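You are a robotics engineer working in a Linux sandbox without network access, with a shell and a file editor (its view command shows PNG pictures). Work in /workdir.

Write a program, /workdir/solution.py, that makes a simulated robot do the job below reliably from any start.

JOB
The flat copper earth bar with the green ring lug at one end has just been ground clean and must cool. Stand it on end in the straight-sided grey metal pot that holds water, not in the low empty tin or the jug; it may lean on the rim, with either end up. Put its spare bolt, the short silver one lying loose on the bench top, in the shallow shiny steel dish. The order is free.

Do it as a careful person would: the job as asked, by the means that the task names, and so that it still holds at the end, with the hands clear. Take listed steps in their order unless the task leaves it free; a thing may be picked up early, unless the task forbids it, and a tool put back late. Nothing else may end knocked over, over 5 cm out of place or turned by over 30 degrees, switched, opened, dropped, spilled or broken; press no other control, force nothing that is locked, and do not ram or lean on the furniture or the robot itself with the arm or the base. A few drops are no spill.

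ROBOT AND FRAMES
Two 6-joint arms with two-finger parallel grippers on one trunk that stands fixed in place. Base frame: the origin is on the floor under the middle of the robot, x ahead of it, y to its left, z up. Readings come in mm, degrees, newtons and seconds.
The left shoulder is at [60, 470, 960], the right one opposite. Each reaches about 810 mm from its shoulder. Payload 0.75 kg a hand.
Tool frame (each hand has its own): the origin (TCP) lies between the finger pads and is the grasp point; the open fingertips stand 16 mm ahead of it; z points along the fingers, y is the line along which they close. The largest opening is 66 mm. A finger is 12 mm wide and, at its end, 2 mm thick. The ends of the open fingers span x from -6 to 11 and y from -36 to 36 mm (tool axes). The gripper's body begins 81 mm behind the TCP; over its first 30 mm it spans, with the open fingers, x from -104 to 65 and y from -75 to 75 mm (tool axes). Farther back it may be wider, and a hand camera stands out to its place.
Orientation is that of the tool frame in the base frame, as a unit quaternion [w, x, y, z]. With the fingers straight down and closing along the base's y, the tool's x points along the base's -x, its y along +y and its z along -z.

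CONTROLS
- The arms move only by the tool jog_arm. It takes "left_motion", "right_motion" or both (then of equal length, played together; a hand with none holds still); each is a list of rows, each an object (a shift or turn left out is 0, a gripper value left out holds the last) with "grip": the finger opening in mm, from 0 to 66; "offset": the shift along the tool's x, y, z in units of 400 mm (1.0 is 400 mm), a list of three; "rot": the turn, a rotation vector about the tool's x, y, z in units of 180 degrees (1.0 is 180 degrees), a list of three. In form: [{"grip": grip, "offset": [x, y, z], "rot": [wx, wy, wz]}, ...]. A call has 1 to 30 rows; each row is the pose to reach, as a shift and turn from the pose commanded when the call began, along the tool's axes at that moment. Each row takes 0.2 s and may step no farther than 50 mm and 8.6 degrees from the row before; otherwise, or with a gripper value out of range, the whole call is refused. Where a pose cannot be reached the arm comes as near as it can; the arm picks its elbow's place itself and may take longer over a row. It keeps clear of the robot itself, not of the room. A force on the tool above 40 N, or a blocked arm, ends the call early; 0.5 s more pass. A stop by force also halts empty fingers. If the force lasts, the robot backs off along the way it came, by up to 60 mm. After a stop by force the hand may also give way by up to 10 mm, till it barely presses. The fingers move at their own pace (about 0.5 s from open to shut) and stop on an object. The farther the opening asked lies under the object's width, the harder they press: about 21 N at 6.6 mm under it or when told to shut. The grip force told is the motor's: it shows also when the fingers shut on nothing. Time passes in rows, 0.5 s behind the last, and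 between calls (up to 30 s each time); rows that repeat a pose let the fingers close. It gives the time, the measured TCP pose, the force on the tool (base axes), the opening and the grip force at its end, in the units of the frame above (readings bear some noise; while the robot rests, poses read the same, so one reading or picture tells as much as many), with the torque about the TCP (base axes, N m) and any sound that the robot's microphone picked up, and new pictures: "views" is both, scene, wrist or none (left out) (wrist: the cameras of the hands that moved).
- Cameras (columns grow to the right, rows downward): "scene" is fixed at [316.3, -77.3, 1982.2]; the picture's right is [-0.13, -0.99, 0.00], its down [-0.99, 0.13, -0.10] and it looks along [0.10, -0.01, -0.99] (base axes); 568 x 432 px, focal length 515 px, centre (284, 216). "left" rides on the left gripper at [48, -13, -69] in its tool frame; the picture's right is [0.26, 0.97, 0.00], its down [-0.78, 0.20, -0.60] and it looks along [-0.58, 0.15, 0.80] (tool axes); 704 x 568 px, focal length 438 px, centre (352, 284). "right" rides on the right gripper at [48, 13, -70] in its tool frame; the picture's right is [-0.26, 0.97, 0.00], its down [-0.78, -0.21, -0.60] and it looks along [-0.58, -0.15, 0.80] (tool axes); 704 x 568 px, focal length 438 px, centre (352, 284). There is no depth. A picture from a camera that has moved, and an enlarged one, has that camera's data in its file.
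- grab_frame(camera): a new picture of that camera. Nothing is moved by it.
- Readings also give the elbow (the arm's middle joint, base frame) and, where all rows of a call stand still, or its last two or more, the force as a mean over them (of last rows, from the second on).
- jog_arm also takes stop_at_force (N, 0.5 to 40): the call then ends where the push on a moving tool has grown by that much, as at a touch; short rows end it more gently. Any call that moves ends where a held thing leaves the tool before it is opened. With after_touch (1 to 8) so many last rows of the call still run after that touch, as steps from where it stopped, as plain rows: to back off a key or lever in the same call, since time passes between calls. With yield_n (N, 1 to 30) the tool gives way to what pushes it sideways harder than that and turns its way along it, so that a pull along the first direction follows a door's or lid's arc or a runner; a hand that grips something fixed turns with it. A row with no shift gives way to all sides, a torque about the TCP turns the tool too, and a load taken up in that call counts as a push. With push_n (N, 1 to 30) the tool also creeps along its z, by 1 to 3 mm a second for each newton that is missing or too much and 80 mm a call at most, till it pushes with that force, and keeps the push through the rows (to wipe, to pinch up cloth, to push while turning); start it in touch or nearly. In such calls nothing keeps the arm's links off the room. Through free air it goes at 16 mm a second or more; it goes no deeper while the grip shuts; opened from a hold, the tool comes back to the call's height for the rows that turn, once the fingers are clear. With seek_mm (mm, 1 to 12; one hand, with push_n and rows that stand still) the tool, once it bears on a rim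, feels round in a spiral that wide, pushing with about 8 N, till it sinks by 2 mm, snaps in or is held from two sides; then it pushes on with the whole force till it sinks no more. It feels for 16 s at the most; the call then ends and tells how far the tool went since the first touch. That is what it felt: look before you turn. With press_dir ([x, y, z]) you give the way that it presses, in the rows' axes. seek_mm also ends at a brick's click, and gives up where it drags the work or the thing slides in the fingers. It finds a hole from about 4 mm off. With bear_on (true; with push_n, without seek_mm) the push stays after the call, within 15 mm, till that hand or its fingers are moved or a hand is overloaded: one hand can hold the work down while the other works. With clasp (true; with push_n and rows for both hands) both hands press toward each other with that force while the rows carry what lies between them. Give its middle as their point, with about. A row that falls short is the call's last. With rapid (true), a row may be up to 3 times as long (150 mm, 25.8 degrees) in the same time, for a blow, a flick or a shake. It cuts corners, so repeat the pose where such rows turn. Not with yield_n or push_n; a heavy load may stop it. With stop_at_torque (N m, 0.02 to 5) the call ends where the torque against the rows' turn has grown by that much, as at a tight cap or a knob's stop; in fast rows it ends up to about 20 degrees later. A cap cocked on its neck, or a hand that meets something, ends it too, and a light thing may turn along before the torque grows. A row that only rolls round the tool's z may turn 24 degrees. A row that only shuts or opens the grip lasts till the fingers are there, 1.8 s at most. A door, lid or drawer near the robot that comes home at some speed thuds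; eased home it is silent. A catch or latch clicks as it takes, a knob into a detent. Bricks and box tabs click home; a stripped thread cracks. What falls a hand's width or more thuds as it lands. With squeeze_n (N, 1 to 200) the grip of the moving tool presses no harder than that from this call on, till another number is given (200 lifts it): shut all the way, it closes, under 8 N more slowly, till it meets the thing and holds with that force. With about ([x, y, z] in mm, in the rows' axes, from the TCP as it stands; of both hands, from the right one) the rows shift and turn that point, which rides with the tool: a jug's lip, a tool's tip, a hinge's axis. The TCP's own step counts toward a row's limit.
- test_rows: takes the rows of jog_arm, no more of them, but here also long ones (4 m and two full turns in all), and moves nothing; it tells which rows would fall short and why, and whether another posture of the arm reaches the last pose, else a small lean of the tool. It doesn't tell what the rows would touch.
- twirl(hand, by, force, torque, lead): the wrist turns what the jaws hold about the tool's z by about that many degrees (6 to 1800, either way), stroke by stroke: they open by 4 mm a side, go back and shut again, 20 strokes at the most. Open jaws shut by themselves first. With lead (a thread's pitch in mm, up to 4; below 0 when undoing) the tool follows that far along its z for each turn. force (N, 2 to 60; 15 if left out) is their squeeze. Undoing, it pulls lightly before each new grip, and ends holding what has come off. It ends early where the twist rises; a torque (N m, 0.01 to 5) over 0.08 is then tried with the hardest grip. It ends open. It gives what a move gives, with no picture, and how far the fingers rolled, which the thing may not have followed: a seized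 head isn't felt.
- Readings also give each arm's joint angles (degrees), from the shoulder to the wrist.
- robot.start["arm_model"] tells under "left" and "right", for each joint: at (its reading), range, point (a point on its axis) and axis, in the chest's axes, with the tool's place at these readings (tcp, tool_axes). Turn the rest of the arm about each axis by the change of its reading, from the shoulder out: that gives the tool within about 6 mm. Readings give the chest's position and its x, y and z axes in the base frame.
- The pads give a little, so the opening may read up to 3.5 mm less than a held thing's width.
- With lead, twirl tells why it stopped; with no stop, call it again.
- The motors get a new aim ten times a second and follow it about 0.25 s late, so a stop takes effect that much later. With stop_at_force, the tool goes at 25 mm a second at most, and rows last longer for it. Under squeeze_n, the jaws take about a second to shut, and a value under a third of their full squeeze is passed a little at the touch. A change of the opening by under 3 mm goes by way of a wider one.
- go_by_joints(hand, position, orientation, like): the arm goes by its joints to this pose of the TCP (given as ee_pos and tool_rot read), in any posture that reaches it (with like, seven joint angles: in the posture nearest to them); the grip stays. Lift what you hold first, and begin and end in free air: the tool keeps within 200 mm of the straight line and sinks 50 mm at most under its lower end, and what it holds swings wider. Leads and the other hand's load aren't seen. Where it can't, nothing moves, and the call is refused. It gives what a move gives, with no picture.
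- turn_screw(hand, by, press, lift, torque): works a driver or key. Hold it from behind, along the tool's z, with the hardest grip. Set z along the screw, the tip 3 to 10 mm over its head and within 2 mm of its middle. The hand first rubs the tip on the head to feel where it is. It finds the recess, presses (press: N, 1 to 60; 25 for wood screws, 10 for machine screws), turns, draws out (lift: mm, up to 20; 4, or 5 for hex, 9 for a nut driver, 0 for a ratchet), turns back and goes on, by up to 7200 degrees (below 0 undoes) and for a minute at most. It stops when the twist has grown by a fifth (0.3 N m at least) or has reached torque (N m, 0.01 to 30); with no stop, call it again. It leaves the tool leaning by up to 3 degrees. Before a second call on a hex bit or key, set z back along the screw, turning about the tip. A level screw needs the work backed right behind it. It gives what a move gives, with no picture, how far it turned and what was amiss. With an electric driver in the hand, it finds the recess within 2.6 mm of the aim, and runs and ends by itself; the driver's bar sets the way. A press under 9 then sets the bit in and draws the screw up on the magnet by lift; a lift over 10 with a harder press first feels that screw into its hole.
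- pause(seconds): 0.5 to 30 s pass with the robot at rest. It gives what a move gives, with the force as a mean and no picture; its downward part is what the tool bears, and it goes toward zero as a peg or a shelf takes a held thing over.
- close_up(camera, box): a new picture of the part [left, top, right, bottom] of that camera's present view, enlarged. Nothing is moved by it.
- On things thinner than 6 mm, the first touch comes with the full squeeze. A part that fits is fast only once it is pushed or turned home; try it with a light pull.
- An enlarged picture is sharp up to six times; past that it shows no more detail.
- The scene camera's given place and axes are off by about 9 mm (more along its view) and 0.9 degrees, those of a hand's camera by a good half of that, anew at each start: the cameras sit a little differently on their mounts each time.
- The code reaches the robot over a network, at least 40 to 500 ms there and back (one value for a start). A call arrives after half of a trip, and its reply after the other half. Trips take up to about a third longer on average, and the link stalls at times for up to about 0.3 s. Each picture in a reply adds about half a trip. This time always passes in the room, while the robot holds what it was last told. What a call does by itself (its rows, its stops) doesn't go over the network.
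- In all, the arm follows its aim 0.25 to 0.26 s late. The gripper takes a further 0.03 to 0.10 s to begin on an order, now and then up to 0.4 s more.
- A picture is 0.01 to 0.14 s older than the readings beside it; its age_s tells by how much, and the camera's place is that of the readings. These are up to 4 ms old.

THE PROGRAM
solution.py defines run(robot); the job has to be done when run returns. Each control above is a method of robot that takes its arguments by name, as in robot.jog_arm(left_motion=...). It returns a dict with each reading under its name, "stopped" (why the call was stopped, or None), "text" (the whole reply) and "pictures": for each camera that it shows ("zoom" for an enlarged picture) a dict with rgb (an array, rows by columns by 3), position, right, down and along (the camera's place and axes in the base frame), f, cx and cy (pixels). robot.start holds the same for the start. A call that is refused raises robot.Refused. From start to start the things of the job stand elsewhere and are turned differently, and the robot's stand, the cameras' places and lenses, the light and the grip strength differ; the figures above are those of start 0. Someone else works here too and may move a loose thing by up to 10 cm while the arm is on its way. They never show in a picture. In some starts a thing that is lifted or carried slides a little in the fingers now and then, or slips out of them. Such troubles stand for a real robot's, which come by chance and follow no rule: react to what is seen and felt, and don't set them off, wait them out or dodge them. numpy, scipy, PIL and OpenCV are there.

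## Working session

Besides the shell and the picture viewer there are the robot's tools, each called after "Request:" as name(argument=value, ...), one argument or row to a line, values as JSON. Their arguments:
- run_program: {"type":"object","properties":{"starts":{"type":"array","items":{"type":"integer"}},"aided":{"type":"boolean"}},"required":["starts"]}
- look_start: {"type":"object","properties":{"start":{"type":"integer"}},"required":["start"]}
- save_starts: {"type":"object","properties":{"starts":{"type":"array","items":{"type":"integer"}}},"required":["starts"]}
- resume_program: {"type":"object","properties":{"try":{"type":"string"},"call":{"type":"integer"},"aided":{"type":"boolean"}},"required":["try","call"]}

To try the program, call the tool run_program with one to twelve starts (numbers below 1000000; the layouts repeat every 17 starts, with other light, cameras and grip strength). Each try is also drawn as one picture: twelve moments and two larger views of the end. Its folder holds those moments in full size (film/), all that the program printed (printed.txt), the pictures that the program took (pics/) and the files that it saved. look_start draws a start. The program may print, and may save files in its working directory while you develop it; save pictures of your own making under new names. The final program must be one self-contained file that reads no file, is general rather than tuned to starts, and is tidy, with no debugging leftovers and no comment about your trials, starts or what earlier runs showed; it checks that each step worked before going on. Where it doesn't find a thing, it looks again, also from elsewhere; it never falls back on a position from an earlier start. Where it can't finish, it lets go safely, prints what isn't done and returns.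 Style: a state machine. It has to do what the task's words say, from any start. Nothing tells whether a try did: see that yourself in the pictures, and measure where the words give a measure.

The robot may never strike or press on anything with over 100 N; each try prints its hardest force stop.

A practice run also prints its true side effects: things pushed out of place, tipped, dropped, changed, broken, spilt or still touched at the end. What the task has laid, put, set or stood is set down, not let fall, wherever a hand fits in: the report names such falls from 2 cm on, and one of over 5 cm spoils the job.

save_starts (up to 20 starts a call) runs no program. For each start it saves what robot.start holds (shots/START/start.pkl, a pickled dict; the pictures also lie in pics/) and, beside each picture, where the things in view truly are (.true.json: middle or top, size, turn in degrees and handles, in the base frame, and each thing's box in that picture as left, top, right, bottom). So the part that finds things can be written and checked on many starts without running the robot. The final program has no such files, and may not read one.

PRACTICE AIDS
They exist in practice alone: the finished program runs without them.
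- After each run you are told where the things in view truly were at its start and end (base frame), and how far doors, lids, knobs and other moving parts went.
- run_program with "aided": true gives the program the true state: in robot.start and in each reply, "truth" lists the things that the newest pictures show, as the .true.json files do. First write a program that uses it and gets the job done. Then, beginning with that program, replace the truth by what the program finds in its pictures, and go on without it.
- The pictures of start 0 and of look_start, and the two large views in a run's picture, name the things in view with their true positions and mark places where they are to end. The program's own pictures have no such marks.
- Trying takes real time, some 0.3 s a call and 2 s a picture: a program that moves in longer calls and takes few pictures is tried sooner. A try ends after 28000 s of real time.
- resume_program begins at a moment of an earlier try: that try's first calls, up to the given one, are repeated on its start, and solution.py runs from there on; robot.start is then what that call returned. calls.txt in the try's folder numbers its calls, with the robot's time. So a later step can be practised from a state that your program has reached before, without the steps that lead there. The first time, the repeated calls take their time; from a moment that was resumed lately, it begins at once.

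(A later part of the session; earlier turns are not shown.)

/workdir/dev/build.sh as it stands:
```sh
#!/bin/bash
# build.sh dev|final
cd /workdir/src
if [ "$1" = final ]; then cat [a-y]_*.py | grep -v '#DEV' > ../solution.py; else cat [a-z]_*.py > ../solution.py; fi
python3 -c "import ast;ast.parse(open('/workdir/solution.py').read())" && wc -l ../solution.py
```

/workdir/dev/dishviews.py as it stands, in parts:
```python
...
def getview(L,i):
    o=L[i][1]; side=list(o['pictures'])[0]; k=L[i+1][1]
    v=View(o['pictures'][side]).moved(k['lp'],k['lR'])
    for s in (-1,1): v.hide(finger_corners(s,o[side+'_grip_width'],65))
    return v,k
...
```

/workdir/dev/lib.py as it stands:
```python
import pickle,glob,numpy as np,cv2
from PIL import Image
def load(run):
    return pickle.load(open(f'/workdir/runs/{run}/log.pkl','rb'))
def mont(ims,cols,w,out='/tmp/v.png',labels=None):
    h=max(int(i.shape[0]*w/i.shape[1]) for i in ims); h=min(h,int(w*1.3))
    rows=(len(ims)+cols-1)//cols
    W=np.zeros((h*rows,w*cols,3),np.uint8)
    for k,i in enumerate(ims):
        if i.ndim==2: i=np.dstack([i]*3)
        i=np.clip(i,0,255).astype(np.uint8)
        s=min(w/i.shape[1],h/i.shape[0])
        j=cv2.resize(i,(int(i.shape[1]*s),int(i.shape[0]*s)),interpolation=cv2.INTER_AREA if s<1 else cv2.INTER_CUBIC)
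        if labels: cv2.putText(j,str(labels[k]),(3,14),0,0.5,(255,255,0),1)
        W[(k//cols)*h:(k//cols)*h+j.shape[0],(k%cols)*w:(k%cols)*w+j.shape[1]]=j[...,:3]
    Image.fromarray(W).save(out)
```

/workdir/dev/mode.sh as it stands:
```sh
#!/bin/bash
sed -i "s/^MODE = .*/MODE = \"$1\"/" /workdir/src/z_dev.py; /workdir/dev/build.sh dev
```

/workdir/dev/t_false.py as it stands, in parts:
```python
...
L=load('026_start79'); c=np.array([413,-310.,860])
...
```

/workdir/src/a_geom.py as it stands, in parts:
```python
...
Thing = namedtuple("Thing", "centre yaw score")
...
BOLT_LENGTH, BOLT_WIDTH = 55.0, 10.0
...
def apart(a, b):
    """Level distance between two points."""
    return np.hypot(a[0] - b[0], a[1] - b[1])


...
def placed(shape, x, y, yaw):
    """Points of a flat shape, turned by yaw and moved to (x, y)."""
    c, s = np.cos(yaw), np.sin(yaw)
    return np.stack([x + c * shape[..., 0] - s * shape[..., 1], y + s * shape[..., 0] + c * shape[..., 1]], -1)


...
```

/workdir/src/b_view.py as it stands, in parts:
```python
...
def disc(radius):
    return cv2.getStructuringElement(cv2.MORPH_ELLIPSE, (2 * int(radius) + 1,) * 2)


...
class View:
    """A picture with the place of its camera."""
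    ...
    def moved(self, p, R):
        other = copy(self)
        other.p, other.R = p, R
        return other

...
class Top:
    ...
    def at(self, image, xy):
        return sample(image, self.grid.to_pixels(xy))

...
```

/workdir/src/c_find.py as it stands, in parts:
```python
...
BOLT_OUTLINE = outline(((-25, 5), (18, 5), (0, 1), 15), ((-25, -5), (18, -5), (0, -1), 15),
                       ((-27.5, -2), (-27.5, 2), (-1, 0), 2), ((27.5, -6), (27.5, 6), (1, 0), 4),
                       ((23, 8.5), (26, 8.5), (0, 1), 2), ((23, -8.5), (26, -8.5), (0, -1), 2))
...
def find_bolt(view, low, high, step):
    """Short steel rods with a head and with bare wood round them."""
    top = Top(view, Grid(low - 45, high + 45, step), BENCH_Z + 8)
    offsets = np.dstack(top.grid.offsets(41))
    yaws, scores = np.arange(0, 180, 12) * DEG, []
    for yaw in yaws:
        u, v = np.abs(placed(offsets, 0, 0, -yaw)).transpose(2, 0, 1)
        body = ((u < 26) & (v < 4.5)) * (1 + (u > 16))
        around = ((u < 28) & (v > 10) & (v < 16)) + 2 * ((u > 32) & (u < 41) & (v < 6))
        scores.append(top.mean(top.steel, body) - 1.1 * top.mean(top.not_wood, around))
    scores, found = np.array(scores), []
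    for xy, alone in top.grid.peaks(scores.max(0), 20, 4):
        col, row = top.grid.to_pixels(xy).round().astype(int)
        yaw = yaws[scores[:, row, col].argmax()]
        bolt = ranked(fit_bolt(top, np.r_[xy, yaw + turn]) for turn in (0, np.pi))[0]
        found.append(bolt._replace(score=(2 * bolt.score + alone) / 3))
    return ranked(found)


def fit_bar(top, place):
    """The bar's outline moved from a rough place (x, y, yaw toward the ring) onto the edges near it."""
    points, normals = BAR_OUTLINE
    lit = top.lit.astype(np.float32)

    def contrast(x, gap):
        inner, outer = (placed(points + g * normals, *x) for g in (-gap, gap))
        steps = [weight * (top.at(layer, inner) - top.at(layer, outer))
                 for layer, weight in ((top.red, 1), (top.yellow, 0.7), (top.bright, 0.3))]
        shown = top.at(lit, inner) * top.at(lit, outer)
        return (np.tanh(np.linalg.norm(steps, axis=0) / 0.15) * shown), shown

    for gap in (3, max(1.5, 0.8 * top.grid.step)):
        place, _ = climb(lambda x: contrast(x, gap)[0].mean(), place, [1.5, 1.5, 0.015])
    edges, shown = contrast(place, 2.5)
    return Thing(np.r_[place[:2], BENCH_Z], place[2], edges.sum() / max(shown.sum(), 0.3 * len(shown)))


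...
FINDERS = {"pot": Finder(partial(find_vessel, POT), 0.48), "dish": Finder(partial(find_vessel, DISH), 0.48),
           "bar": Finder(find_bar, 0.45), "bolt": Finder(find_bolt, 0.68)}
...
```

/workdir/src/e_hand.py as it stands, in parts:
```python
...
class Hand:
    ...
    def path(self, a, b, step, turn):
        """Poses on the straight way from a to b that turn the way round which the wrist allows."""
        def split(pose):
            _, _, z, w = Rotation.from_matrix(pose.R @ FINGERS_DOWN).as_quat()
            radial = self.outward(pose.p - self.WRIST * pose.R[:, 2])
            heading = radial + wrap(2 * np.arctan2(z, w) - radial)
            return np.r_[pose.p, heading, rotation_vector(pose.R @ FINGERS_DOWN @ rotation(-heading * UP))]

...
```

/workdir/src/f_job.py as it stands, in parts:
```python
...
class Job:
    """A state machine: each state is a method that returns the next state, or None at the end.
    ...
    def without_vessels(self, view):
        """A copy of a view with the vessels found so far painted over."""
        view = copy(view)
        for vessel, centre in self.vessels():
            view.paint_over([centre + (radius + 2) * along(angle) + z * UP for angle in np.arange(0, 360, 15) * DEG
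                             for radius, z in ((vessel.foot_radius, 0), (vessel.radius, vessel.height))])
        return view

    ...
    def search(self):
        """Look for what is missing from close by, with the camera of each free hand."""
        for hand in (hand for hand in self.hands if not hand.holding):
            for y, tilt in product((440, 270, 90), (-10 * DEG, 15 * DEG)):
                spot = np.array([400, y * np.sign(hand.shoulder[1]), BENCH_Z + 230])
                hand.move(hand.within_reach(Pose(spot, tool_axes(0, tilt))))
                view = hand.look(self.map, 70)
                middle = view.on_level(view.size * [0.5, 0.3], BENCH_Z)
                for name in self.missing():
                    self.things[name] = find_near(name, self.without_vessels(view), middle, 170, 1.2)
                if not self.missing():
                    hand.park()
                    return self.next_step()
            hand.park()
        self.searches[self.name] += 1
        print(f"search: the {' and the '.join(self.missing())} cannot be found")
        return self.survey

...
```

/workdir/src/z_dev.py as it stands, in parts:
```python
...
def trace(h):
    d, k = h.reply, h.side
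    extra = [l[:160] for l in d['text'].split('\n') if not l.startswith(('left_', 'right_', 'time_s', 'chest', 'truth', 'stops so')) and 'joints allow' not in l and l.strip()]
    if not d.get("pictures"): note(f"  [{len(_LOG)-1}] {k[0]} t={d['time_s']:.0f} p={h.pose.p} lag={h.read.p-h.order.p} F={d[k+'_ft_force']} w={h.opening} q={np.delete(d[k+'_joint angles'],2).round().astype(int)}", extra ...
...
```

View /tmp/v.png

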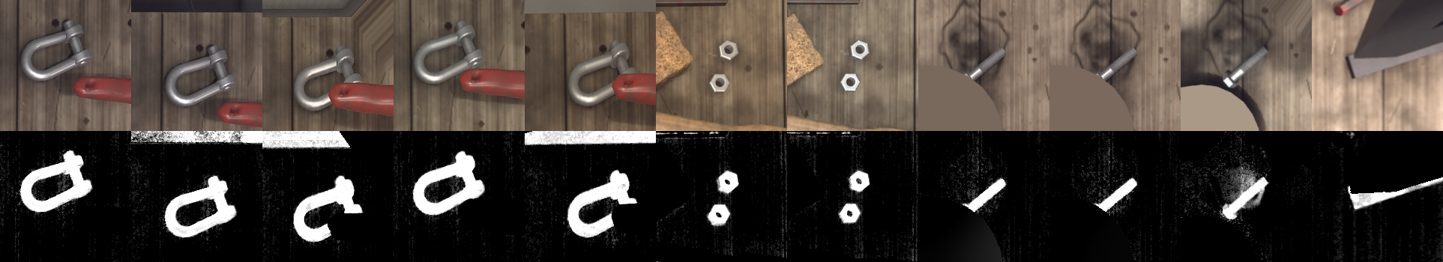

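```bash
cd /workdir; python3 - <<'E'
p='src/c_find.py'; s=open(p).read()
s=s.replace('''    """Short steel rods with a head and with bare wood round them."""''','''    """Short steel rods with a head, with bare wood round them and not part of a larger piece of steel."""''')
s=s.replace('''    scores, found = np.array(scores), []
    for xy, alone''','''    solid = cv2.morphologyEx((top.steel > 0.8).astype(np.uint8), cv2.MORPH_OPEN, disc(2 / step))
    _, pieces = cv2.connectedComponents(solid)
    areas = (np.bincount(pieces.ravel(), solid.ravel()) * step ** 2)[pieces]
    scores, found = np.array(scores), []
    for xy, alone''')
s=s.replace('''        found.append(bolt._replace(score=(2 * bolt.score + alone) / 3))
''','''        size = top.at(areas, placed(0.5 * BOLT_OUTLINE[0], *bolt.centre[:2], bolt.yaw)).max() / (BOLT_LENGTH * BOLT_WIDTH)
        find_bolt.sizes.append((bolt, size))  #DEV
        found.append(bolt._replace(score=(2 * bolt.score + alone) / 3 * np.interp(size, (1.7, 2.7), (1, 0.7))))
''')
s=s.replace('''def fit_bar(''','''find_bolt.sizes = []  #DEV
def fit_bar(''',1)
open(p,'w').write(s)
E
cd dev; cat > /tmp/x.py <<'E'
import sys; sys.path.insert(0,'/workdir/dev')
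from t_false import *
def ev(v,c,step=0.8):
    find_bolt.sizes=[]
    f=[t for t in find_bolt(v,c[:2]-25,c[:2]+25,step) if apart(t.centre,c)<25]
    if not f: return (0,0)
    return round(float(f[0].score),2),round(float([s for b,s in find_bolt.sizes if b.centre is f[0].centre][0]),1)
print([(tag[-3:],ev(v,c)) for tag,v,c,ok in C])
def one(d):
    T=open(d+'/trace.txt').read().split('\n'); L=pickle.load(open(d+'/log.pkl','rb')); out=[]; st=None
    j=Job.__new__(Job); j.things=dict.fromkeys(FINDERS)
    for l in T:
        if l.startswith('=='): st=l[3:]
        m=re.match(r" +\[(\d+)\] pic \['(\w+)",l)
        if m:
            i,cam=int(m[1]),m[2]
            if cam=='scene': si=i
        m=re.match(r'find (\w+) \[\(array\(\[([^]]*)\]\), \S+ ([\d.]+)',l)
        if m and st in ('survey','pick_bolt'):
            c=np.r_[np.array(m[2].split(','),float),860]
            if m[1]=='dish': j.things['dish']=Thing(c,0,1)
            if m[1]=='bolt' and float(m[3])>0.6:
                if cam=='zoom':
                    out.append(('zoom',ev(j.without_vessels(View(L[i][1]['pictures']['zoom'])),c),d[14:]))
                    out.append(('scene',ev(j.without_vessels(View(L[si][1]['pictures']['scene'])),c,1.8),d[14:]))
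                else:
                    v,k=getview(L,i); out.append(('wrist',ev(j.without_vessels(v.moved(k['p'],k['R'])),c),d[14:]))
    return out
from multiprocessing import Pool
R=sum(Pool(2).map(one,sorted(glob.glob('/workdir/runs/01[58]*')+glob.glob('/workdir/runs/02[5-7]*'))),[])
for k in ('scene','zoom','wrist'):
    r=[x[1:] for x in R if x[0]==k]
    print(k,len(r),'low',sorted(r)[:5],'\n  big',sorted(r,key=lambda x:-x[0][1])[:5])
E
python3 /tmp/x.py
```

```text
[('t40', (0.52, 3.7)), ('t40', (0.49, 3.7)), ('t44', (0.42, 3.3)), ('t50', (0.49, 3.9)), ('t55', (0.45, 3.5)), ('t55', (0.51, 0.6)), ('t57', (0.48, 0.5)), ('79z', (0.75, 0.8)), ('79z', (0.74, 0.8)), ('79w', (0.7, 1.0)), ('45w', (0.67, 0.9))]
scene 68 low [((0.67, 0.7), '026_start79'), ((0.68, 0.7), '025_start54'), ((0.68, 0.7), '026_start54'), ((0.68, 0.7), '026_start79'), ((0.68, 0.7), '026_start79')] 
  big [((0.82, 1.1), '015_start41'), ((0.81, 1.1), '015_start41'), ((0.75, 1.1), '015_start50'), ((0.74, 1.1), '015_start50'), ((0.84, 1.1), '018_start58')]
zoom 68 low [((0.73, 0.8), '026_start79'), ((0.74, 0.8), '026_start79'), ((0.74, 0.8), '026_start79'), ((0.74, 0.8), '026_start79'), ((0.75, 0.8), '026_start79')] 
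  big [((0.91, 1.1), '015_start41'), ((0.97, 1.1), '015_start50'), ((0.92, 1.1), '015_start50'), ((0.96, 1.1), '018_start58'), ((0.95, 1.1), '025_start67')]
wrist 69 low [((0.7, 1.0), '026_start79'), ((0.71, 1.0), '026_start79'), ((0.72, 1.0), '026_start79'), ((0.72, 1.0), '026_start79'), ((0.72, 1.0), '026_start79')] 
  big [((0.93, 1.1), '015_start50'), ((0.96, 1.0), '015_start40'), ((0.84, 1.0), '015_start41'), ((0.91, 1.0), '015_start41'), ((0.97, 1.0), '015_start46')]
```

```bash
cd /workdir; python3 - <<'E'
p='src/c_find.py'; s=open(p).read()
s=s.replace("        find_bolt.sizes.append((bolt, size))  #DEV\n","").replace("find_bolt.sizes = []  #DEV\n","")
open(p,'w').write(s)
p='src/f_job.py'; s=open(p).read()
s=s.replace("""        for hand in (hand for hand in self.hands if not hand.holding):
""","""        free = [hand for hand in self.hands if not hand.holding]
        for hand in sorted(free, key=lambda hand: hand is not self.hand):
""")
open(p,'w').write(s)
E
dev/mode.sh ""
```

```text
1289 ../solution.py
```

Request:
run_program(
  starts=[68,69,70,71,72,73,74,77,78,80,81,82],
  aided=true,
)

```text
start 68: the program ran to its end; ended at 187 s after 106 calls; force stops 0; side effects: none; picture: runs/033_start68/film.png
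truly, at the start (base frame, mm): copper earth bar middle [446.0, 260.0, 862.0], turned -99.0 degrees; quench pot middle [419.0, 110.0, 910.0], turned 179.0 degrees; bolt middle [558.0, -374.0, 868.0], turned -58.0 degrees; steel parts dish middle [450.0, -179.0, 881.0], turned 133.0 degrees
truly, at the end (base frame, mm): copper earth bar middle [381.0, 117.0, 950.0], turned -5.0 degrees; quench pot middle [419.0, 110.0, 910.0], turned 179.0 degrees; bolt middle [456.0, -185.0, 882.0], turned -82.0 degrees; steel parts dish middle [450.0, -179.0, 881.0], turned 133.0 degrees; vice jaw middle [358.0, -585.0, 930.0], slid to 0.0 (shut 0.0, open 80.0); vice screw bar middle [283.0, -585.0, 906.0], turned to 0.0 degrees (shut 0.0, open 200.0)
truly, parts that move: vice jaw slides from 0 (shut) to 80 (open) mm: 0 at the start, 0 to 0 on the way, 0 at the end; vice screw bar turns from 0 (shut) to 200 (open) degrees: 0 at the start, 0 to 0 on the way, 0 at the end; rag drawer slides from 0 (shut) to 320 (open) mm: 0 at the start, 0 to 0 on the way, 0 at the end; tool drawer slides from 0 (shut) to 320 (open) mm: 0 at the start, 0 to 0 on the way, 0 at the end; stone cover turns from 0 (shut) to 85 (open) degrees: 0 at the start, 0 to 0 on the way, 0 at the end; grinder drawer slides from 0 (shut) to 320 (open) mm: 0 at the start, 0 to 0 on the way, 0 at the end
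The bolt is in the dish.
The bar is in the pot.

start 69: the program ran to its end; ended at 236 s after 119 calls; force stops 0; side effects: none; picture: runs/033_start69/film.png
truly, at the start (base frame, mm): copper earth bar middle [564.0, 330.0, 862.0], turned -16.0 degrees; quench pot middle [562.0, 137.0, 910.0], turned -164.0 degrees; bolt middle [442.0, -196.0, 868.0], turned 171.0 degrees; steel parts dish middle [508.0, -70.0, 881.0], turned -27.0 degrees; tool rest middle [379.0, 861.0, 966.0], slid to 0.0 (shut 0.0, open 16.0); stone cover middle [475.0, 817.0, 975.0], turned to 0.0 degrees (shut 0.0, open 85.0); stone cover catch middle [524.0, 814.0, 1052.0], turned to 0.0 degrees (shut 0.0, open 90.0); grinding wheel middle [469.0, 847.0, 975.0], turned to 0.0 degrees (shut 0.0, open 360.0); eye shield middle [463.0, 914.0, 1087.0], turned to 0.0 degrees (shut 0.0, open 125.0); grinder switch middle [406.0, 972.0, 897.0], turned to -13.0 degrees (shut -13.0, open 13.0)
truly, at the end (base frame, mm): copper earth bar middle [539.0, 169.0, 949.0], turned -47.0 degrees; quench pot middle [562.0, 137.0, 910.0], turned -164.0 degrees; bolt middle [511.0, -75.0, 882.0], turned -130.0 degrees; steel parts dish middle [508.0, -70.0, 881.0], turned -27.0 degrees; vice screw bar middle [333.0, -535.0, 906.0], turned to 0.0 degrees (shut 0.0, open 200.0); vice jaw middle [408.0, -535.0, 930.0], slid to 0.0 (shut 0.0, open 80.0); stone cover catch middle [524.0, 814.0, 1052.0], turned to 0.0 degrees (shut 0.0, open 90.0); stone cover middle [475.0, 817.0, 975.0], turned to 0.0 degrees (shut 0.0, open 85.0); tool rest middle [379.0, 861.0, 966.0], slid to 0.0 (shut 0.0, open 16.0); grinding wheel middle [469.0, 847.0, 975.0], turned to 0.0 degrees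 (shut 0.0, open 360.0)
truly, parts that move: tool rest slides from 0 (shut) to 16 (open) mm: 0 at the start, 0 to 0 on the way, 0 at the end; stone cover turns from 0 (shut) to 85 (open) degrees: 0 at the start, 0 to 0 on the way, 0 at the end; stone cover catch turns from 0 (shut) to 90 (open) degrees: 0 at the start, 0 to 0 on the way, 0 at the end; grinding wheel turns from 0 (shut) to 360 (open) degrees: 0 at the start, 0 to 0 on the way, 0 at the end; eye shield turns from 0 (shut) to 125 (open) degrees: 0 at the start, 0 to 0 on the way, 0 at the end; grinder switch turns from -13 (shut) to 13 (open) degrees: -13 at the start, -13 to -13 on the way, -13 at the end; vice screw bar turns from 0 (shut) to 200 (open) degrees: 0 at the start, 0 to 0 on the way, 0 at the end; vice jaw slides from 0 (shut) to 80 (open) mm: 0 at the start, 0 to 0 on the way, 0 at the end
pick_bolt: the bolt has slipped out of the fingers
The bolt is in the dish.
The bar is in the pot.

start 70: the program ran to its end; ended at 265 s after 128 calls; force stops 0; side effects: none; picture: runs/033_start70/film.png
truly, at the start (base frame, mm): copper earth bar middle [486.0, 226.0, 862.0], turned 2.0 degrees; quench pot middle [549.0, 103.0, 910.0], turned -175.0 degrees; bolt middle [482.0, -366.0, 868.0], turned 81.0 degrees; steel parts dish middle [470.0, -163.0, 881.0], turned -37.0 degrees
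truly, at the end (base frame, mm): copper earth bar middle [530.0, 137.0, 948.0], turned -50.0 degrees; quench pot middle [549.0, 103.0, 910.0], turned -175.0 degrees; bolt middle [474.0, -165.0, 882.0], turned -107.0 degrees; steel parts dish middle [469.0, -163.0, 881.0], turned -37.0 degrees; vice jaw middle [358.0, -585.0, 930.0], slid to 0.0 (shut 0.0, open 80.0); vice screw bar middle [283.0, -585.0, 906.0], turned to 0.0 degrees (shut 0.0, open 200.0)
truly, parts that move: vice jaw slides from 0 (shut) to 80 (open) mm: 0 at the start, 0 to 0 on the way, 0 at the end; vice screw bar turns from 0 (shut) to 200 (open) degrees: 0 at the start, 0 to 0 on the way, 0 at the end; rag drawer slides from 0 (shut) to 320 (open) mm: 0 at the start, 0 to 0 on the way, 0 at the end; tool drawer slides from 0 (shut) to 320 (open) mm: 0 at the start, 0 to 0 on the way, 0 at the end
pick_bolt: the bolt is not where it was
pick_bar: the bar has slipped out of the fingers
The bolt is in the dish.
The bar is in the pot.

start 71: the program ran to its end; ended at 272 s after 131 calls; force stops 0; side effects: none; picture: runs/033_start71/film.png
truly, at the start (base frame, mm): copper earth bar middle [482.0, 346.0, 862.0], turned -81.0 degrees; quench pot middle [431.0, 102.0, 910.0], turned -115.0 degrees; bolt middle [454.0, -349.0, 868.0], turned 175.0 degrees; steel parts dish middle [502.0, -61.0, 881.0], turned 167.0 degrees
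truly, at the end (base frame, mm): copper earth bar middle [434.0, 87.0, 931.0], turned 122.0 degrees; quench pot middle [430.0, 102.0, 910.0], turned -116.0 degrees; bolt middle [505.0, -64.0, 882.0], turned -118.0 degrees; steel parts dish middle [502.0, -61.0, 881.0], turned 167.0 degrees; vice jaw middle [358.0, -585.0, 930.0], slid to 0.0 (shut 0.0, open 80.0); vice screw bar middle [283.0, -585.0, 906.0], turned to 0.0 degrees (shut 0.0, open 200.0); stone cover middle [425.0, 767.0, 975.0], turned to 0.0 degrees (shut 0.0, open 85.0)
truly, parts that move: stone cover turns from 0 (shut) to 85 (open) degrees: 0 at the start, 0 to 0 on the way, 0 at the end; vice jaw slides from 0 (shut) to 80 (open) mm: 0 at the start, 0 to 0 on the way, 0 at the end; vice screw bar turns from 0 (shut) to 200 (open) degrees: 0 at the start, 0 to 0 on the way, 0 at the end; rag drawer slides from 0 (shut) to 320 (open) mm: 0 at the start, 0 to 0 on the way, 0 at the end; tool drawer slides from 0 (shut) to 320 (open) mm: 0 at the start, 0 to 0 on the way, 0 at the end; grinder drawer slides from 0 (shut) to 320 (open) mm: 0 at the start, 0 to 0 on the way, 0 at the end; jack release valve turns from 0 (shut) to 180 (open) degrees: 0 at the start, 0 to 0 on the way, 0 at the end
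pick_bar: the bar is not where it was
pick_bar: the bar has slipped out of the fingers
The bolt is in the dish.
The bar is in the pot.

start 72: the program ran to its end; ended at 173 s after 94 calls; force stops 0; side effects: none; picture: runs/033_start72/film.png
truly, at the start (base frame, mm): copper earth bar middle [418.0, 295.0, 862.0], turned 62.0 degrees; quench pot middle [346.0, 72.0, 910.0], turned -86.0 degrees; bolt middle [434.0, -267.0, 868.0], turned 110.0 degrees; steel parts dish middle [373.0, -125.0, 881.0], turned 176.0 degrees; sanding block middle [625.0, -75.0, 875.0], turned -32.0 degrees; steel base plate middle [660.0, -195.0, 865.0], turned -90.0 degrees; tool drawer middle [483.0, 87.0, 753.0], slid to 0.0 (shut 0.0, open 320.0)
truly, at the end (base frame, mm): copper earth bar middle [350.0, 86.0, 930.0], turned -100.0 degrees; quench pot middle [346.0, 71.0, 910.0], turned -86.0 degrees; bolt middle [378.0, -117.0, 882.0], turned 92.0 degrees; steel parts dish middle [373.0, -125.0, 881.0], turned 176.0 degrees; vice jaw middle [307.0, -585.0, 930.0], slid to 0.0 (shut 0.0, open 80.0); vice screw bar middle [233.0, -585.0, 906.0], turned to 0.0 degrees (shut 0.0, open 200.0)
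truly, parts that move: tool drawer slides from 0 (shut) to 320 (open) mm: 0 at the start, 0 to 0 on the way, 0 at the end; vice jaw slides from 0 (shut) to 80 (open) mm: 0 at the start, 0 to 0 on the way, 0 at the end; vice screw bar turns from 0 (shut) to 200 (open) degrees: 0 at the start, 0 to 0 on the way, 0 at the end; rag drawer slides from 0 (shut) to 320 (open) mm: 0 at the start, 0 to 0 on the way, 0 at the end; stone cover turns from 0 (shut) to 85 (open) degrees: 0 at the start, 0 to 0 on the way, 0 at the end; grinding wheel turns from 0 (shut) to 360 (open) degrees: 0 at the start, 0 to 0 on the way, 0 at the end
The bolt is in the dish.
The bar is in the pot.

start 73: the program ran to its end; ended at 274 s after 157 calls; force stops 0; side effects: none; picture: runs/033_start73/film.png
truly, at the start (base frame, mm): copper earth bar middle [473.0, 347.0, 862.0], turned -128.0 degrees; quench pot middle [396.0, 110.0, 910.0], turned -6.0 degrees; bolt middle [418.0, -252.0, 868.0], turned -169.0 degrees; steel parts dish middle [447.0, -136.0, 881.0], turned 95.0 degrees
truly, at the end (base frame, mm): copper earth bar middle [396.0, 86.0, 934.0], turned 132.0 degrees; quench pot middle [395.0, 110.0, 910.0], turned -7.0 degrees; bolt middle [447.0, -136.0, 879.0], turned -131.0 degrees; steel parts dish middle [447.0, -136.0, 881.0], turned 96.0 degrees; vice jaw middle [358.0, -635.0, 930.0], slid to 0.0 (shut 0.0, open 80.0); vice screw bar middle [283.0, -635.0, 906.0], turned to 0.0 degrees (shut 0.0, open 200.0)
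truly, parts that move: vice jaw slides from 0 (shut) to 80 (open) mm: 0 at the start, 0 to 0 on the way, 0 at the end; vice screw bar turns from 0 (shut) to 200 (open) degrees: 0 at the start, 0 to 0 on the way, 0 at the end; rag drawer slides from 0 (shut) to 320 (open) mm: 0 at the start, 0 to 0 on the way, 0 at the end; tool drawer slides from 0 (shut) to 320 (open) mm: 0 at the start, 0 to 0 on the way, 0 at the end; grinder drawer slides from 0 (shut) to 320 (open) mm: 0 at the start, 0 to 0 on the way, 0 at the end; jack release valve turns from 0 (shut) to 180 (open) degrees: 0 at the start, 0 to 0 on the way, 0 at the end; jack pump lever turns from -8 (shut) to 40 (open) degrees: -0 at the start, -0 to -0 on the way, -0 at the end
pick_bolt: the bolt has slipped out of the fingers
back_off: the right arm was stopped: stopped in row 3 (right hand): the held thing left the tool; the commanded pose is now the measured one
pick_bar: the bar has slipped out of the fingers
pick_bar: the bar has slipped out of the fingers
The bolt is in the dish.
The bar is in the pot.

start 74: the program ran to its end; ended at 299 s after 174 calls; force stops 0; side effects: none; picture: runs/033_start74/film.png
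truly, at the start (base frame, mm): copper earth bar middle [418.0, 309.0, 862.0], turned -104.0 degrees; quench pot middle [435.0, 54.0, 910.0], turned -6.0 degrees; bolt middle [514.0, -375.0, 868.0], turned 134.0 degrees; steel parts dish middle [398.0, -220.0, 881.0], turned 119.0 degrees; tool drawer middle [483.0, 37.0, 753.0], slid to 0.0 (shut 0.0, open 320.0)
truly, at the end (base frame, mm): copper earth bar middle [402.0, 74.0, 949.0], turned -34.0 degrees; quench pot middle [435.0, 54.0, 910.0], turned -6.0 degrees; bolt middle [402.0, -222.0, 881.0], turned -72.0 degrees; steel parts dish middle [397.0, -220.0, 881.0], turned 119.0 degrees; vice jaw middle [307.0, -635.0, 930.0], slid to 0.0 (shut 0.0, open 80.0); vice screw bar middle [233.0, -635.0, 906.0], turned to 0.0 degrees (shut 0.0, open 200.0)
truly, parts that move: tool drawer slides from 0 (shut) to 320 (open) mm: 0 at the start, 0 to 0 on the way, 0 at the end; vice jaw slides from 0 (shut) to 80 (open) mm: 0 at the start, 0 to 0 on the way, 0 at the end; vice screw bar turns from 0 (shut) to 200 (open) degrees: 0 at the start, 0 to 0 on the way, 0 at the end; rag drawer slides from 0 (shut) to 320 (open) mm: 0 at the start, 0 to 0 on the way, 0 at the end; stone cover turns from 0 (shut) to 85 (open) degrees: 0 at the start, 0 to 0 on the way, 0 at the end; grinding wheel turns from 0 (shut) to 360 (open) degrees: 0 at the start, 0 to 0 on the way, 0 at the end; tool rest slides from 0 (shut) to 16 (open) mm: 0 at the start, 0 to 0 on the way, 0 at the end; grinder drawer slides from 0 (shut) to 320 (open) mm: 0 at the start, 0 to 0 on the way, 0 at the end
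pick_bolt: the bolt has slipped out of the fingers
back_off: the right arm was stopped: stopped in row 1 (right hand): the held thing left the tool; the commanded pose is now the measured one
pick_bar: the bar has slipped out of the fingers
pick_bar: the left arm was stopped: stopped in row 9 (left hand): the held thing left the tool; the commanded pose is now the measured one
back_off: the bar has slipped out of the fingers
The bolt is in the dish.
The bar is in the pot.

start 77: the program ran to its end; ended at 172 s after 99 calls; force stops 0; side effects: none; picture: runs/033_start77/film.png
truly, at the start (base frame, mm): copper earth bar middle [461.0, 348.0, 862.0], turned -65.0 degrees; quench pot middle [507.0, 187.0, 910.0], turned 86.0 degrees; bolt middle [423.0, -267.0, 868.0], turned -120.0 degrees; steel parts dish middle [435.0, -39.0, 881.0], turned 156.0 degrees
truly, at the end (base frame, mm): copper earth bar middle [467.0, 189.0, 950.0], turned 0.0 degrees; quench pot middle [507.0, 187.0, 910.0], turned 86.0 degrees; bolt middle [439.0, -41.0, 882.0], turned -99.0 degrees; steel parts dish middle [435.0, -39.0, 881.0], turned 156.0 degrees; vice jaw middle [358.0, -535.0, 930.0], slid to 0.0 (shut 0.0, open 80.0); vice screw bar middle [283.0, -535.0, 906.0], turned to 0.0 degrees (shut 0.0, open 200.0)
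truly, parts that move: vice jaw slides from 0 (shut) to 80 (open) mm: 0 at the start, 0 to 0 on the way, 0 at the end; vice screw bar turns from 0 (shut) to 200 (open) degrees: 0 at the start, 0 to 0 on the way, 0 at the end; rag drawer slides from 0 (shut) to 320 (open) mm: 0 at the start, 0 to 0 on the way, 0 at the end; tool drawer slides from 0 (shut) to 320 (open) mm: 0 at the start, 0 to 0 on the way, 0 at the end; grinder drawer slides from 0 (shut) to 320 (open) mm: 0 at the start, 0 to 0 on the way, 0 at the end
pick_bolt: the bolt is not where it was
The bolt is in the dish.
The bar is in the pot.

start 78: the program ran to its end; ended at 117 s after 58 calls; force stops 0; side effects: none; picture: runs/033_start78/film.png
truly, at the start (base frame, mm): copper earth bar middle [501.0, 337.0, 862.0], turned -100.0 degrees; quench pot middle [347.0, 166.0, 910.0], turned 23.0 degrees; bolt middle [354.0, -245.0, 868.0], turned -9.0 degrees; steel parts dish middle [420.0, -87.0, 881.0], turned -64.0 degrees; sanding block middle [625.0, -75.0, 875.0], turned -32.0 degrees; tool drawer middle [483.0, 87.0, 753.0], slid to 0.0 (shut 0.0, open 320.0)
truly, at the end (base frame, mm): copper earth bar middle [306.0, 168.0, 950.0], turned -5.0 degrees; quench pot middle [346.0, 166.0, 910.0], turned 21.0 degrees; bolt middle [347.0, -298.0, 868.0], turned -16.0 degrees; steel parts dish middle [420.0, -87.0, 881.0], turned -64.0 degrees; vice jaw middle [307.0, -585.0, 930.0], slid to 0.0 (shut 0.0, open 80.0); vice screw bar middle [233.0, -585.0, 906.0], turned to 0.0 degrees (shut 0.0, open 200.0); stone cover catch middle [424.0, 764.0, 1052.0], turned to 0.0 degrees (shut 0.0, open 90.0); stone cover middle [375.0, 767.0, 975.0], turned to 0.0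 degrees (shut 0.0, open 85.0); grinding wheel middle [370.0, 797.0, 975.0], turned to 0.0 degrees (shut 0.0, open 360.0); tool rest middle [280.0, 811.0, 966.0], slid to 0.0 (shut 0.0, open 16.0); eye shield middle [363.0, 864.0, 1087.0], turned to 0.0 degrees (shut 0.0, open 125.0)
truly, parts that move: tool drawer slides from 0 (shut) to 320 (open) mm: 0 at the start, 0 to 0 on the way, 0 at the end; stone cover catch turns from 0 (shut) to 90 (open) degrees: 0 at the start, 0 to 0 on the way, 0 at the end; stone cover turns from 0 (shut) to 85 (open) degrees: 0 at the start, 0 to 0 on the way, 0 at the end; grinding wheel turns from 0 (shut) to 360 (open) degrees: 0 at the start, 0 to 0 on the way, 0 at the end; tool rest slides from 0 (shut) to 16 (open) mm: 0 at the start, 0 to 0 on the way, 0 at the end; eye shield turns from 0 (shut) to 125 (open) degrees: 0 at the start, 0 to 0 on the way, 0 at the end; rag drawer slides from 0 (shut) to 320 (open) mm: 0 at the start, 0 to 0 on the way, 0 at the end; jack release valve turns from 0 (shut) to 180 (open) degrees: 0 at the start, 0 to 0 on the way, 0 at the end
pick_bolt: the bolt is not where it was
NOT DONE AS ASKED: the bolt is in the dish, but it fell in and was not set down.
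The bar is in the pot.

start 80: the program ran to its end; ended at 156 s after 100 calls; force stops 0; side effects: none; picture: runs/033_start80/film.png
truly, at the start (base frame, mm): copper earth bar middle [406.0, 261.0, 862.0], turned 31.0 degrees; quench pot middle [513.0, 94.0, 910.0], turned 82.0 degrees; bolt middle [437.0, -371.0, 868.0], turned -73.0 degrees; steel parts dish middle [416.0, -124.0, 881.0], turned -34.0 degrees; tool drawer middle [483.0, 87.0, 753.0], slid to 0.0 (shut 0.0, open 320.0)
truly, at the end (base frame, mm): copper earth bar middle [492.0, 127.0, 949.0], turned -39.0 degrees; quench pot middle [513.0, 94.0, 910.0], turned 82.0 degrees; bolt middle [419.0, -129.0, 882.0], turned -107.0 degrees; steel parts dish middle [416.0, -124.0, 881.0], turned -34.0 degrees; vice jaw middle [307.0, -585.0, 930.0], slid to 0.0 (shut 0.0, open 80.0); vice screw bar middle [233.0, -585.0, 906.0], turned to 0.0 degrees (shut 0.0, open 200.0)
truly, parts that move: tool drawer slides from 0 (shut) to 320 (open) mm: 0 at the start, 0 to 0 on the way, 0 at the end; vice jaw slides from 0 (shut) to 80 (open) mm: 0 at the start, 0 to 0 on the way, 0 at the end; vice screw bar turns from 0 (shut) to 200 (open) degrees: 0 at the start, 0 to 0 on the way, 0 at the end; rag drawer slides from 0 (shut) to 320 (open) mm: 0 at the start, 0 to 0 on the way, 0 at the end
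The bolt is in the dish.
The bar is in the pot.

start 81: the program ran to its end; ended at 358 s after 221 calls; force stops 0; side effects: none; picture: runs/033_start81/film.png
truly, at the start (base frame, mm): copper earth bar middle [523.0, 325.0, 862.0], turned 148.0 degrees; quench pot middle [460.0, 76.0, 910.0], turned 3.0 degrees; bolt middle [443.0, -212.0, 868.0], turned 0.0 degrees; steel parts dish middle [428.0, -82.0, 881.0], turned 79.0 degrees
truly, at the end (base frame, mm): copper earth bar middle [450.0, 112.0, 948.0], turned -61.0 degrees; quench pot middle [460.0, 76.0, 910.0], turned 3.0 degrees; bolt middle [429.0, -75.0, 880.0], turned 80.0 degrees; steel parts dish middle [428.0, -82.0, 881.0], turned 79.0 degrees; vice jaw middle [357.0, -585.0, 930.0], slid to 0.0 (shut 0.0, open 80.0); vice screw bar middle [283.0, -585.0, 906.0], turned to 0.0 degrees (shut 0.0, open 200.0); stone cover middle [425.0, 767.0, 975.0], turned to 0.0 degrees (shut 0.0, open 85.0)
truly, parts that move: stone cover turns from 0 (shut) to 85 (open) degrees: 0 at the start, 0 to 0 on the way, 0 at the end; rag drawer slides from 0 (shut) to 320 (open) mm: 0 at the start, 0 to 0 on the way, 0 at the end; tool drawer slides from 0 (shut) to 320 (open) mm: 0 at the start, 0 to 0 on the way, 0 at the end; grinder drawer slides from 0 (shut) to 320 (open) mm: 0 at the start, 0 to 0 on the way, 0 at the end; jack pump lever turns from -8 (shut) to 40 (open) degrees: -0 at the start, -0 to -0 on the way, -0 at the end; jack release valve turns from 0 (shut) to 180 (open) degrees: 0 at the start, 0 to 0 on the way, 0 at the end; vice jaw slides from 0 (shut) to 80 (open) mm: 0 at the start, 0 to 0 on the way, 0 at the end; vice screw bar turns from 0 (shut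) to 200 (open) degrees: 0 at the start, 0 to 0 on the way, 0 at the end
pick_bolt: the bolt is not where it was
pick_bolt: the bolt has slipped out of the fingers
pick_bolt: the bolt has slipped out of the fingers
back_off: the right arm was stopped: stopped in row 2 (right hand): the held thing left the tool; the commanded pose is now the measured one
pick_bar: the left arm was stopped: stopped in row 8 (left hand): the held thing left the tool; the commanded pose is now the measured one
back_off: the bar has slipped out of the fingers
pick_bar: the bar has slipped out of the fingers
place_bar: the pot is not where it was
The bolt is in the dish.
The bar is in the pot.

start 82: the program ran to its end; ended at 201 s after 115 calls; force stops 0; side effects: none; picture: runs/033_start82/film.png
truly, at the start (base frame, mm): copper earth bar middle [473.0, 393.0, 862.0], turned 37.0 degrees; quench pot middle [440.0, 106.0, 910.0], turned 129.0 degrees; bolt middle [399.0, -272.0, 868.0], turned -154.0 degrees; steel parts dish middle [395.0, -80.0, 881.0], turned 4.0 degrees; sanding block middle [625.0, -75.0, 875.0], turned -32.0 degrees
truly, at the end (base frame, mm): copper earth bar middle [473.0, 393.0, 862.0], turned 37.0 degrees; quench pot middle [440.0, 106.0, 910.0], turned 129.0 degrees; bolt middle [403.0, -78.0, 882.0], turned -106.0 degrees; steel parts dish middle [395.0, -80.0, 881.0], turned 4.0 degrees; vice jaw middle [308.0, -585.0, 930.0], slid to 0.0 (shut 0.0, open 80.0); vice screw bar middle [233.0, -585.0, 906.0], turned to 0.0 degrees (shut 0.0, open 200.0); stone cover catch middle [424.0, 764.0, 1052.0], turned to 0.0 degrees (shut 0.0, open 90.0); stone cover middle [375.0, 767.0, 975.0], turned to 0.0 degrees (shut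 0.0, open 85.0)
truly, parts that move: stone cover catch turns from 0 (shut) to 90 (open) degrees: 0 at the start, 0 to 0 on the way, 0 at the end; stone cover turns from 0 (shut) to 85 (open) degrees: 0 at the start, 0 to 0 on the way, 0 at the end; grinding wheel turns from 0 (shut) to 360 (open) degrees: 0 at the start, 0 to 0 on the way, 0 at the end; tool rest slides from 0 (shut) to 16 (open) mm: 0 at the start, 0 to 0 on the way, 0 at the end; vice jaw slides from 0 (shut) to 80 (open) mm: 0 at the start, 0 to 0 on the way, 0 at the end; vice screw bar turns from 0 (shut) to 200 (open) degrees: 0 at the start, 0 to 0 on the way, 0 at the end; rag drawer slides from 0 (shut) to 320 (open) mm: 0 at the start, 0 to 0 on the way, 0 at the end; tool drawer slides from 0 (shut) to 320 (open) mm: 0 at the start, 0 to 0 on the way, 0 at the end
move_bar: the bar is not where it was
pick_bar: the bar is not where it was
pick_bar: the bar is not where it was
pick_bar: the bar is not where it was
pick_bar: the bar is not where it was
pick_bar: the bar is not where it was
pick_bar: the bar is not where it was
pick_bar: the bar is not where it was
The bolt is in the dish.
NOT DONE: the bar is not seen in the pot.
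```

```bash
cd /workdir; for s in 78 82; do echo "--- $s"; grep -E "^==|^find|SETBACK|grasp|touch|^move|_in_|pic|again|^look" runs/033_start$s/trace.txt | cut -c1-150 | head -44; done
```

```text
--- 78
== survey
  [3] pic ['scene'] 
  [4] pic ['zoom'] 
find dish [(array([414., -98.]), 0, 0.67)]
  [5] pic ['zoom'] 
find pot [(array([338., 153.]), 0, 0.7)]
  [6] pic ['zoom'] 
find bolt [(array([ 347., -257.]), 171, 0.93)]
  [7] pic ['zoom'] 
find bar [(array([489., 325.]), 261, 0.85)]
== pick_bolt
grasp [ 0. 10.] 0.0 3.5 81.01 48.86
  [9] pic ['right'] 
look  [ -2.5 -11.9   1.2] [-2.7 -0.3  1.8] (66, 60) pose [ 368.1 -276.6 1032.6]
find bolt [(array([ 348., -257.]), 173, 0.92)]
  [12] pic ['right'] 
look  [ -4.4 -12.7   0.5] [-2.4 -0.6  2.8] (103, 89) pose [ 334.9 -256.6  927.5]
again [1.9 0.  0. ] 0.67 0.01
SETBACK the bolt is not where it was
== back_off
== survey
  [16] pic ['scene'] 
  [17] pic ['zoom'] 
find dish [(array([414., -98.]), 0, 0.67)]
bolt_in_dish 0.42
  [18] pic ['zoom'] 
find pot [(array([338., 153.]), 0, 0.7)]
  [19] pic ['zoom'] 
find bar [(array([489., 325.]), 261, 0.85)]
== pick_bar
grasp [ 0. 10.] 0.0 -51.0 137.66 110.4
  [21] pic ['left'] 
look  [-12.  -12.8   0.8] [ 2.8 -1.7  1. ] (235, 183) pose [ 485.5  380.3 1031.4]
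find bar [(array([489., 326.]), 261, 0.84)]
  [24] pic ['left'] 
look  [-13.3 -11.5  -0.3] [ 2.9 -1.2  0.3] (214, 186) pose [495.  370.8 925.3]
again [0.6 1.2 0. ] -0.34 0.87
  [27] pic ['left'] 
look  [-13.6 -11.4  -1. ] [ 2.8 -1.2  0.1] (217, 189) pose [496.8 371.7 892.2]
again [0.  0.1 0. ] -0.04 0.85
  [30] pic ['left'] 
look  [-13.5 -11.4  -0.7] [ 2.8 -1.2  0. ] (202, 172) pose [497.4 371.4 883.7]
again [-0.4 -2.1  0. ] 0.26 0.83
touch 1.37
--- 82
== survey
  [3] pic ['scene'] 
  [4] pic ['zoom'] 
find dish [(array([411., -92.]), 0, 0.64)]
  [5] pic ['zoom'] 
find pot [(array([460.,  94.]), 0, 0.71)]
  [6] pic ['zoom'] 
find bolt [(array([ 414., -285.]), 25, 0.96)]
  [7] pic ['zoom'] 
find bar [(array([613., 377.]), 137, 0.51)]
== pick_bolt
grasp [ 0. 10.] 0.0 3.5 94.7 71.69
  [9] pic ['right'] 
look  [ 11.4 -11.    4.3] [ 4.   1.9 -1.2] (209, 186) pose [ 399.8 -309.1 1034.8]
find bolt [(array([ 416., -286.]), 24, 0.94)]
  [12] pic ['right'] 
look  [ 10.1 -16.1   6. ] [ 3.3  2.1 -2.8] (215, 205) pose [ 423.8 -285.4  929.5]
again [0.6 1.3 0. ] 1.08 0.8
  [15] pic ['right'] 
look  [ 11.7 -17.1   4.1] [ 3.1  2.  -3.3] (229, 197) pose [ 427.6 -280.9  892.3]
again [1.7 0.6 0. ] -1.19 0.9
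  [18] pic ['right'] 
look  [ 11.8 -17.9   3.9] [ 3.   2.  -3.3] (205, 176) pose [ 426.  -280.7  883.4]
again [1.7 0.5 0. ] -0.49 0.82
touch 4.26
== place_bolt
  [28] pic ['right'] [('bolt', [400.0, -192.0, 992.0], -104.0, 10, [979.0, 1005.0])]
look  [ 14.6 -16.7   9. ] [ 3.4  2.1 -1.7] (109, 94) pose [ 418.4 -195.7 1009.3]
find dish [(array([411., -92.]), 0, 0.5)]
  [31] pic ['right'] [('bolt', [393.0, -102.0, 916.0], -106.0, 1, [908.0, 925.0])]
look UNSURE [ 14.6 -16.7   9. ] [ 3.4  2.1 -1.7] (109, 94) pose [ 412.3 -102.8  933.7]
find dish [(array([417., -88.]), 0, 0.31)]
touch 9.07
  [46] pic ['right'] [('bolt', [403.0, -78.0, 882.0], -106.0, 1, [873.0, 890.0])]
look  [ 13.8 -15.    4.6] [ 2.9  3.3 -0.7] (113, 107) pose [ 408.9 -110.8  977.8]
bolt_in_dish 0.66
== survey
  [49] pic ['scene'] [('bolt', [403.0, -78.0, 882.0], -106.0, 1, [873.0, 890.0])]
  [50] pic ['zoom'] [('bolt', [403.0, -78.0, 882.0], -106.0, 1, [873.0, 890.0])]
find dish [(array([411., -91.]), 0, 0.64)]
bolt_in_dish 0.87
  [51] pic ['zoom'] [('bolt', [403.0, -78.0, 882.0], -106.0, 1, [873.0, 890.0])]
find pot [(array([460.,  94.]), 0, 0.71)]
  [52] pic ['zoom'] [('bolt', [403.0, -78.0, 882.0], -106.0, 1, [873.0, 890.0])]
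```

```bash
cd /workdir/dev; cat > /tmp/x.py <<'E'
import sys; sys.path.insert(0,'/workdir/dev')
from lib import *
A=load('033_start78'); B=load('033_start82')
g=lambda L,i:list(L[i][1]['pictures'].values())[0]['rgb']
mont([g(A,17),g(B,3),g(B,7)],3,568)
E
python3 /tmp/x.py
```

```text
(no output)
```

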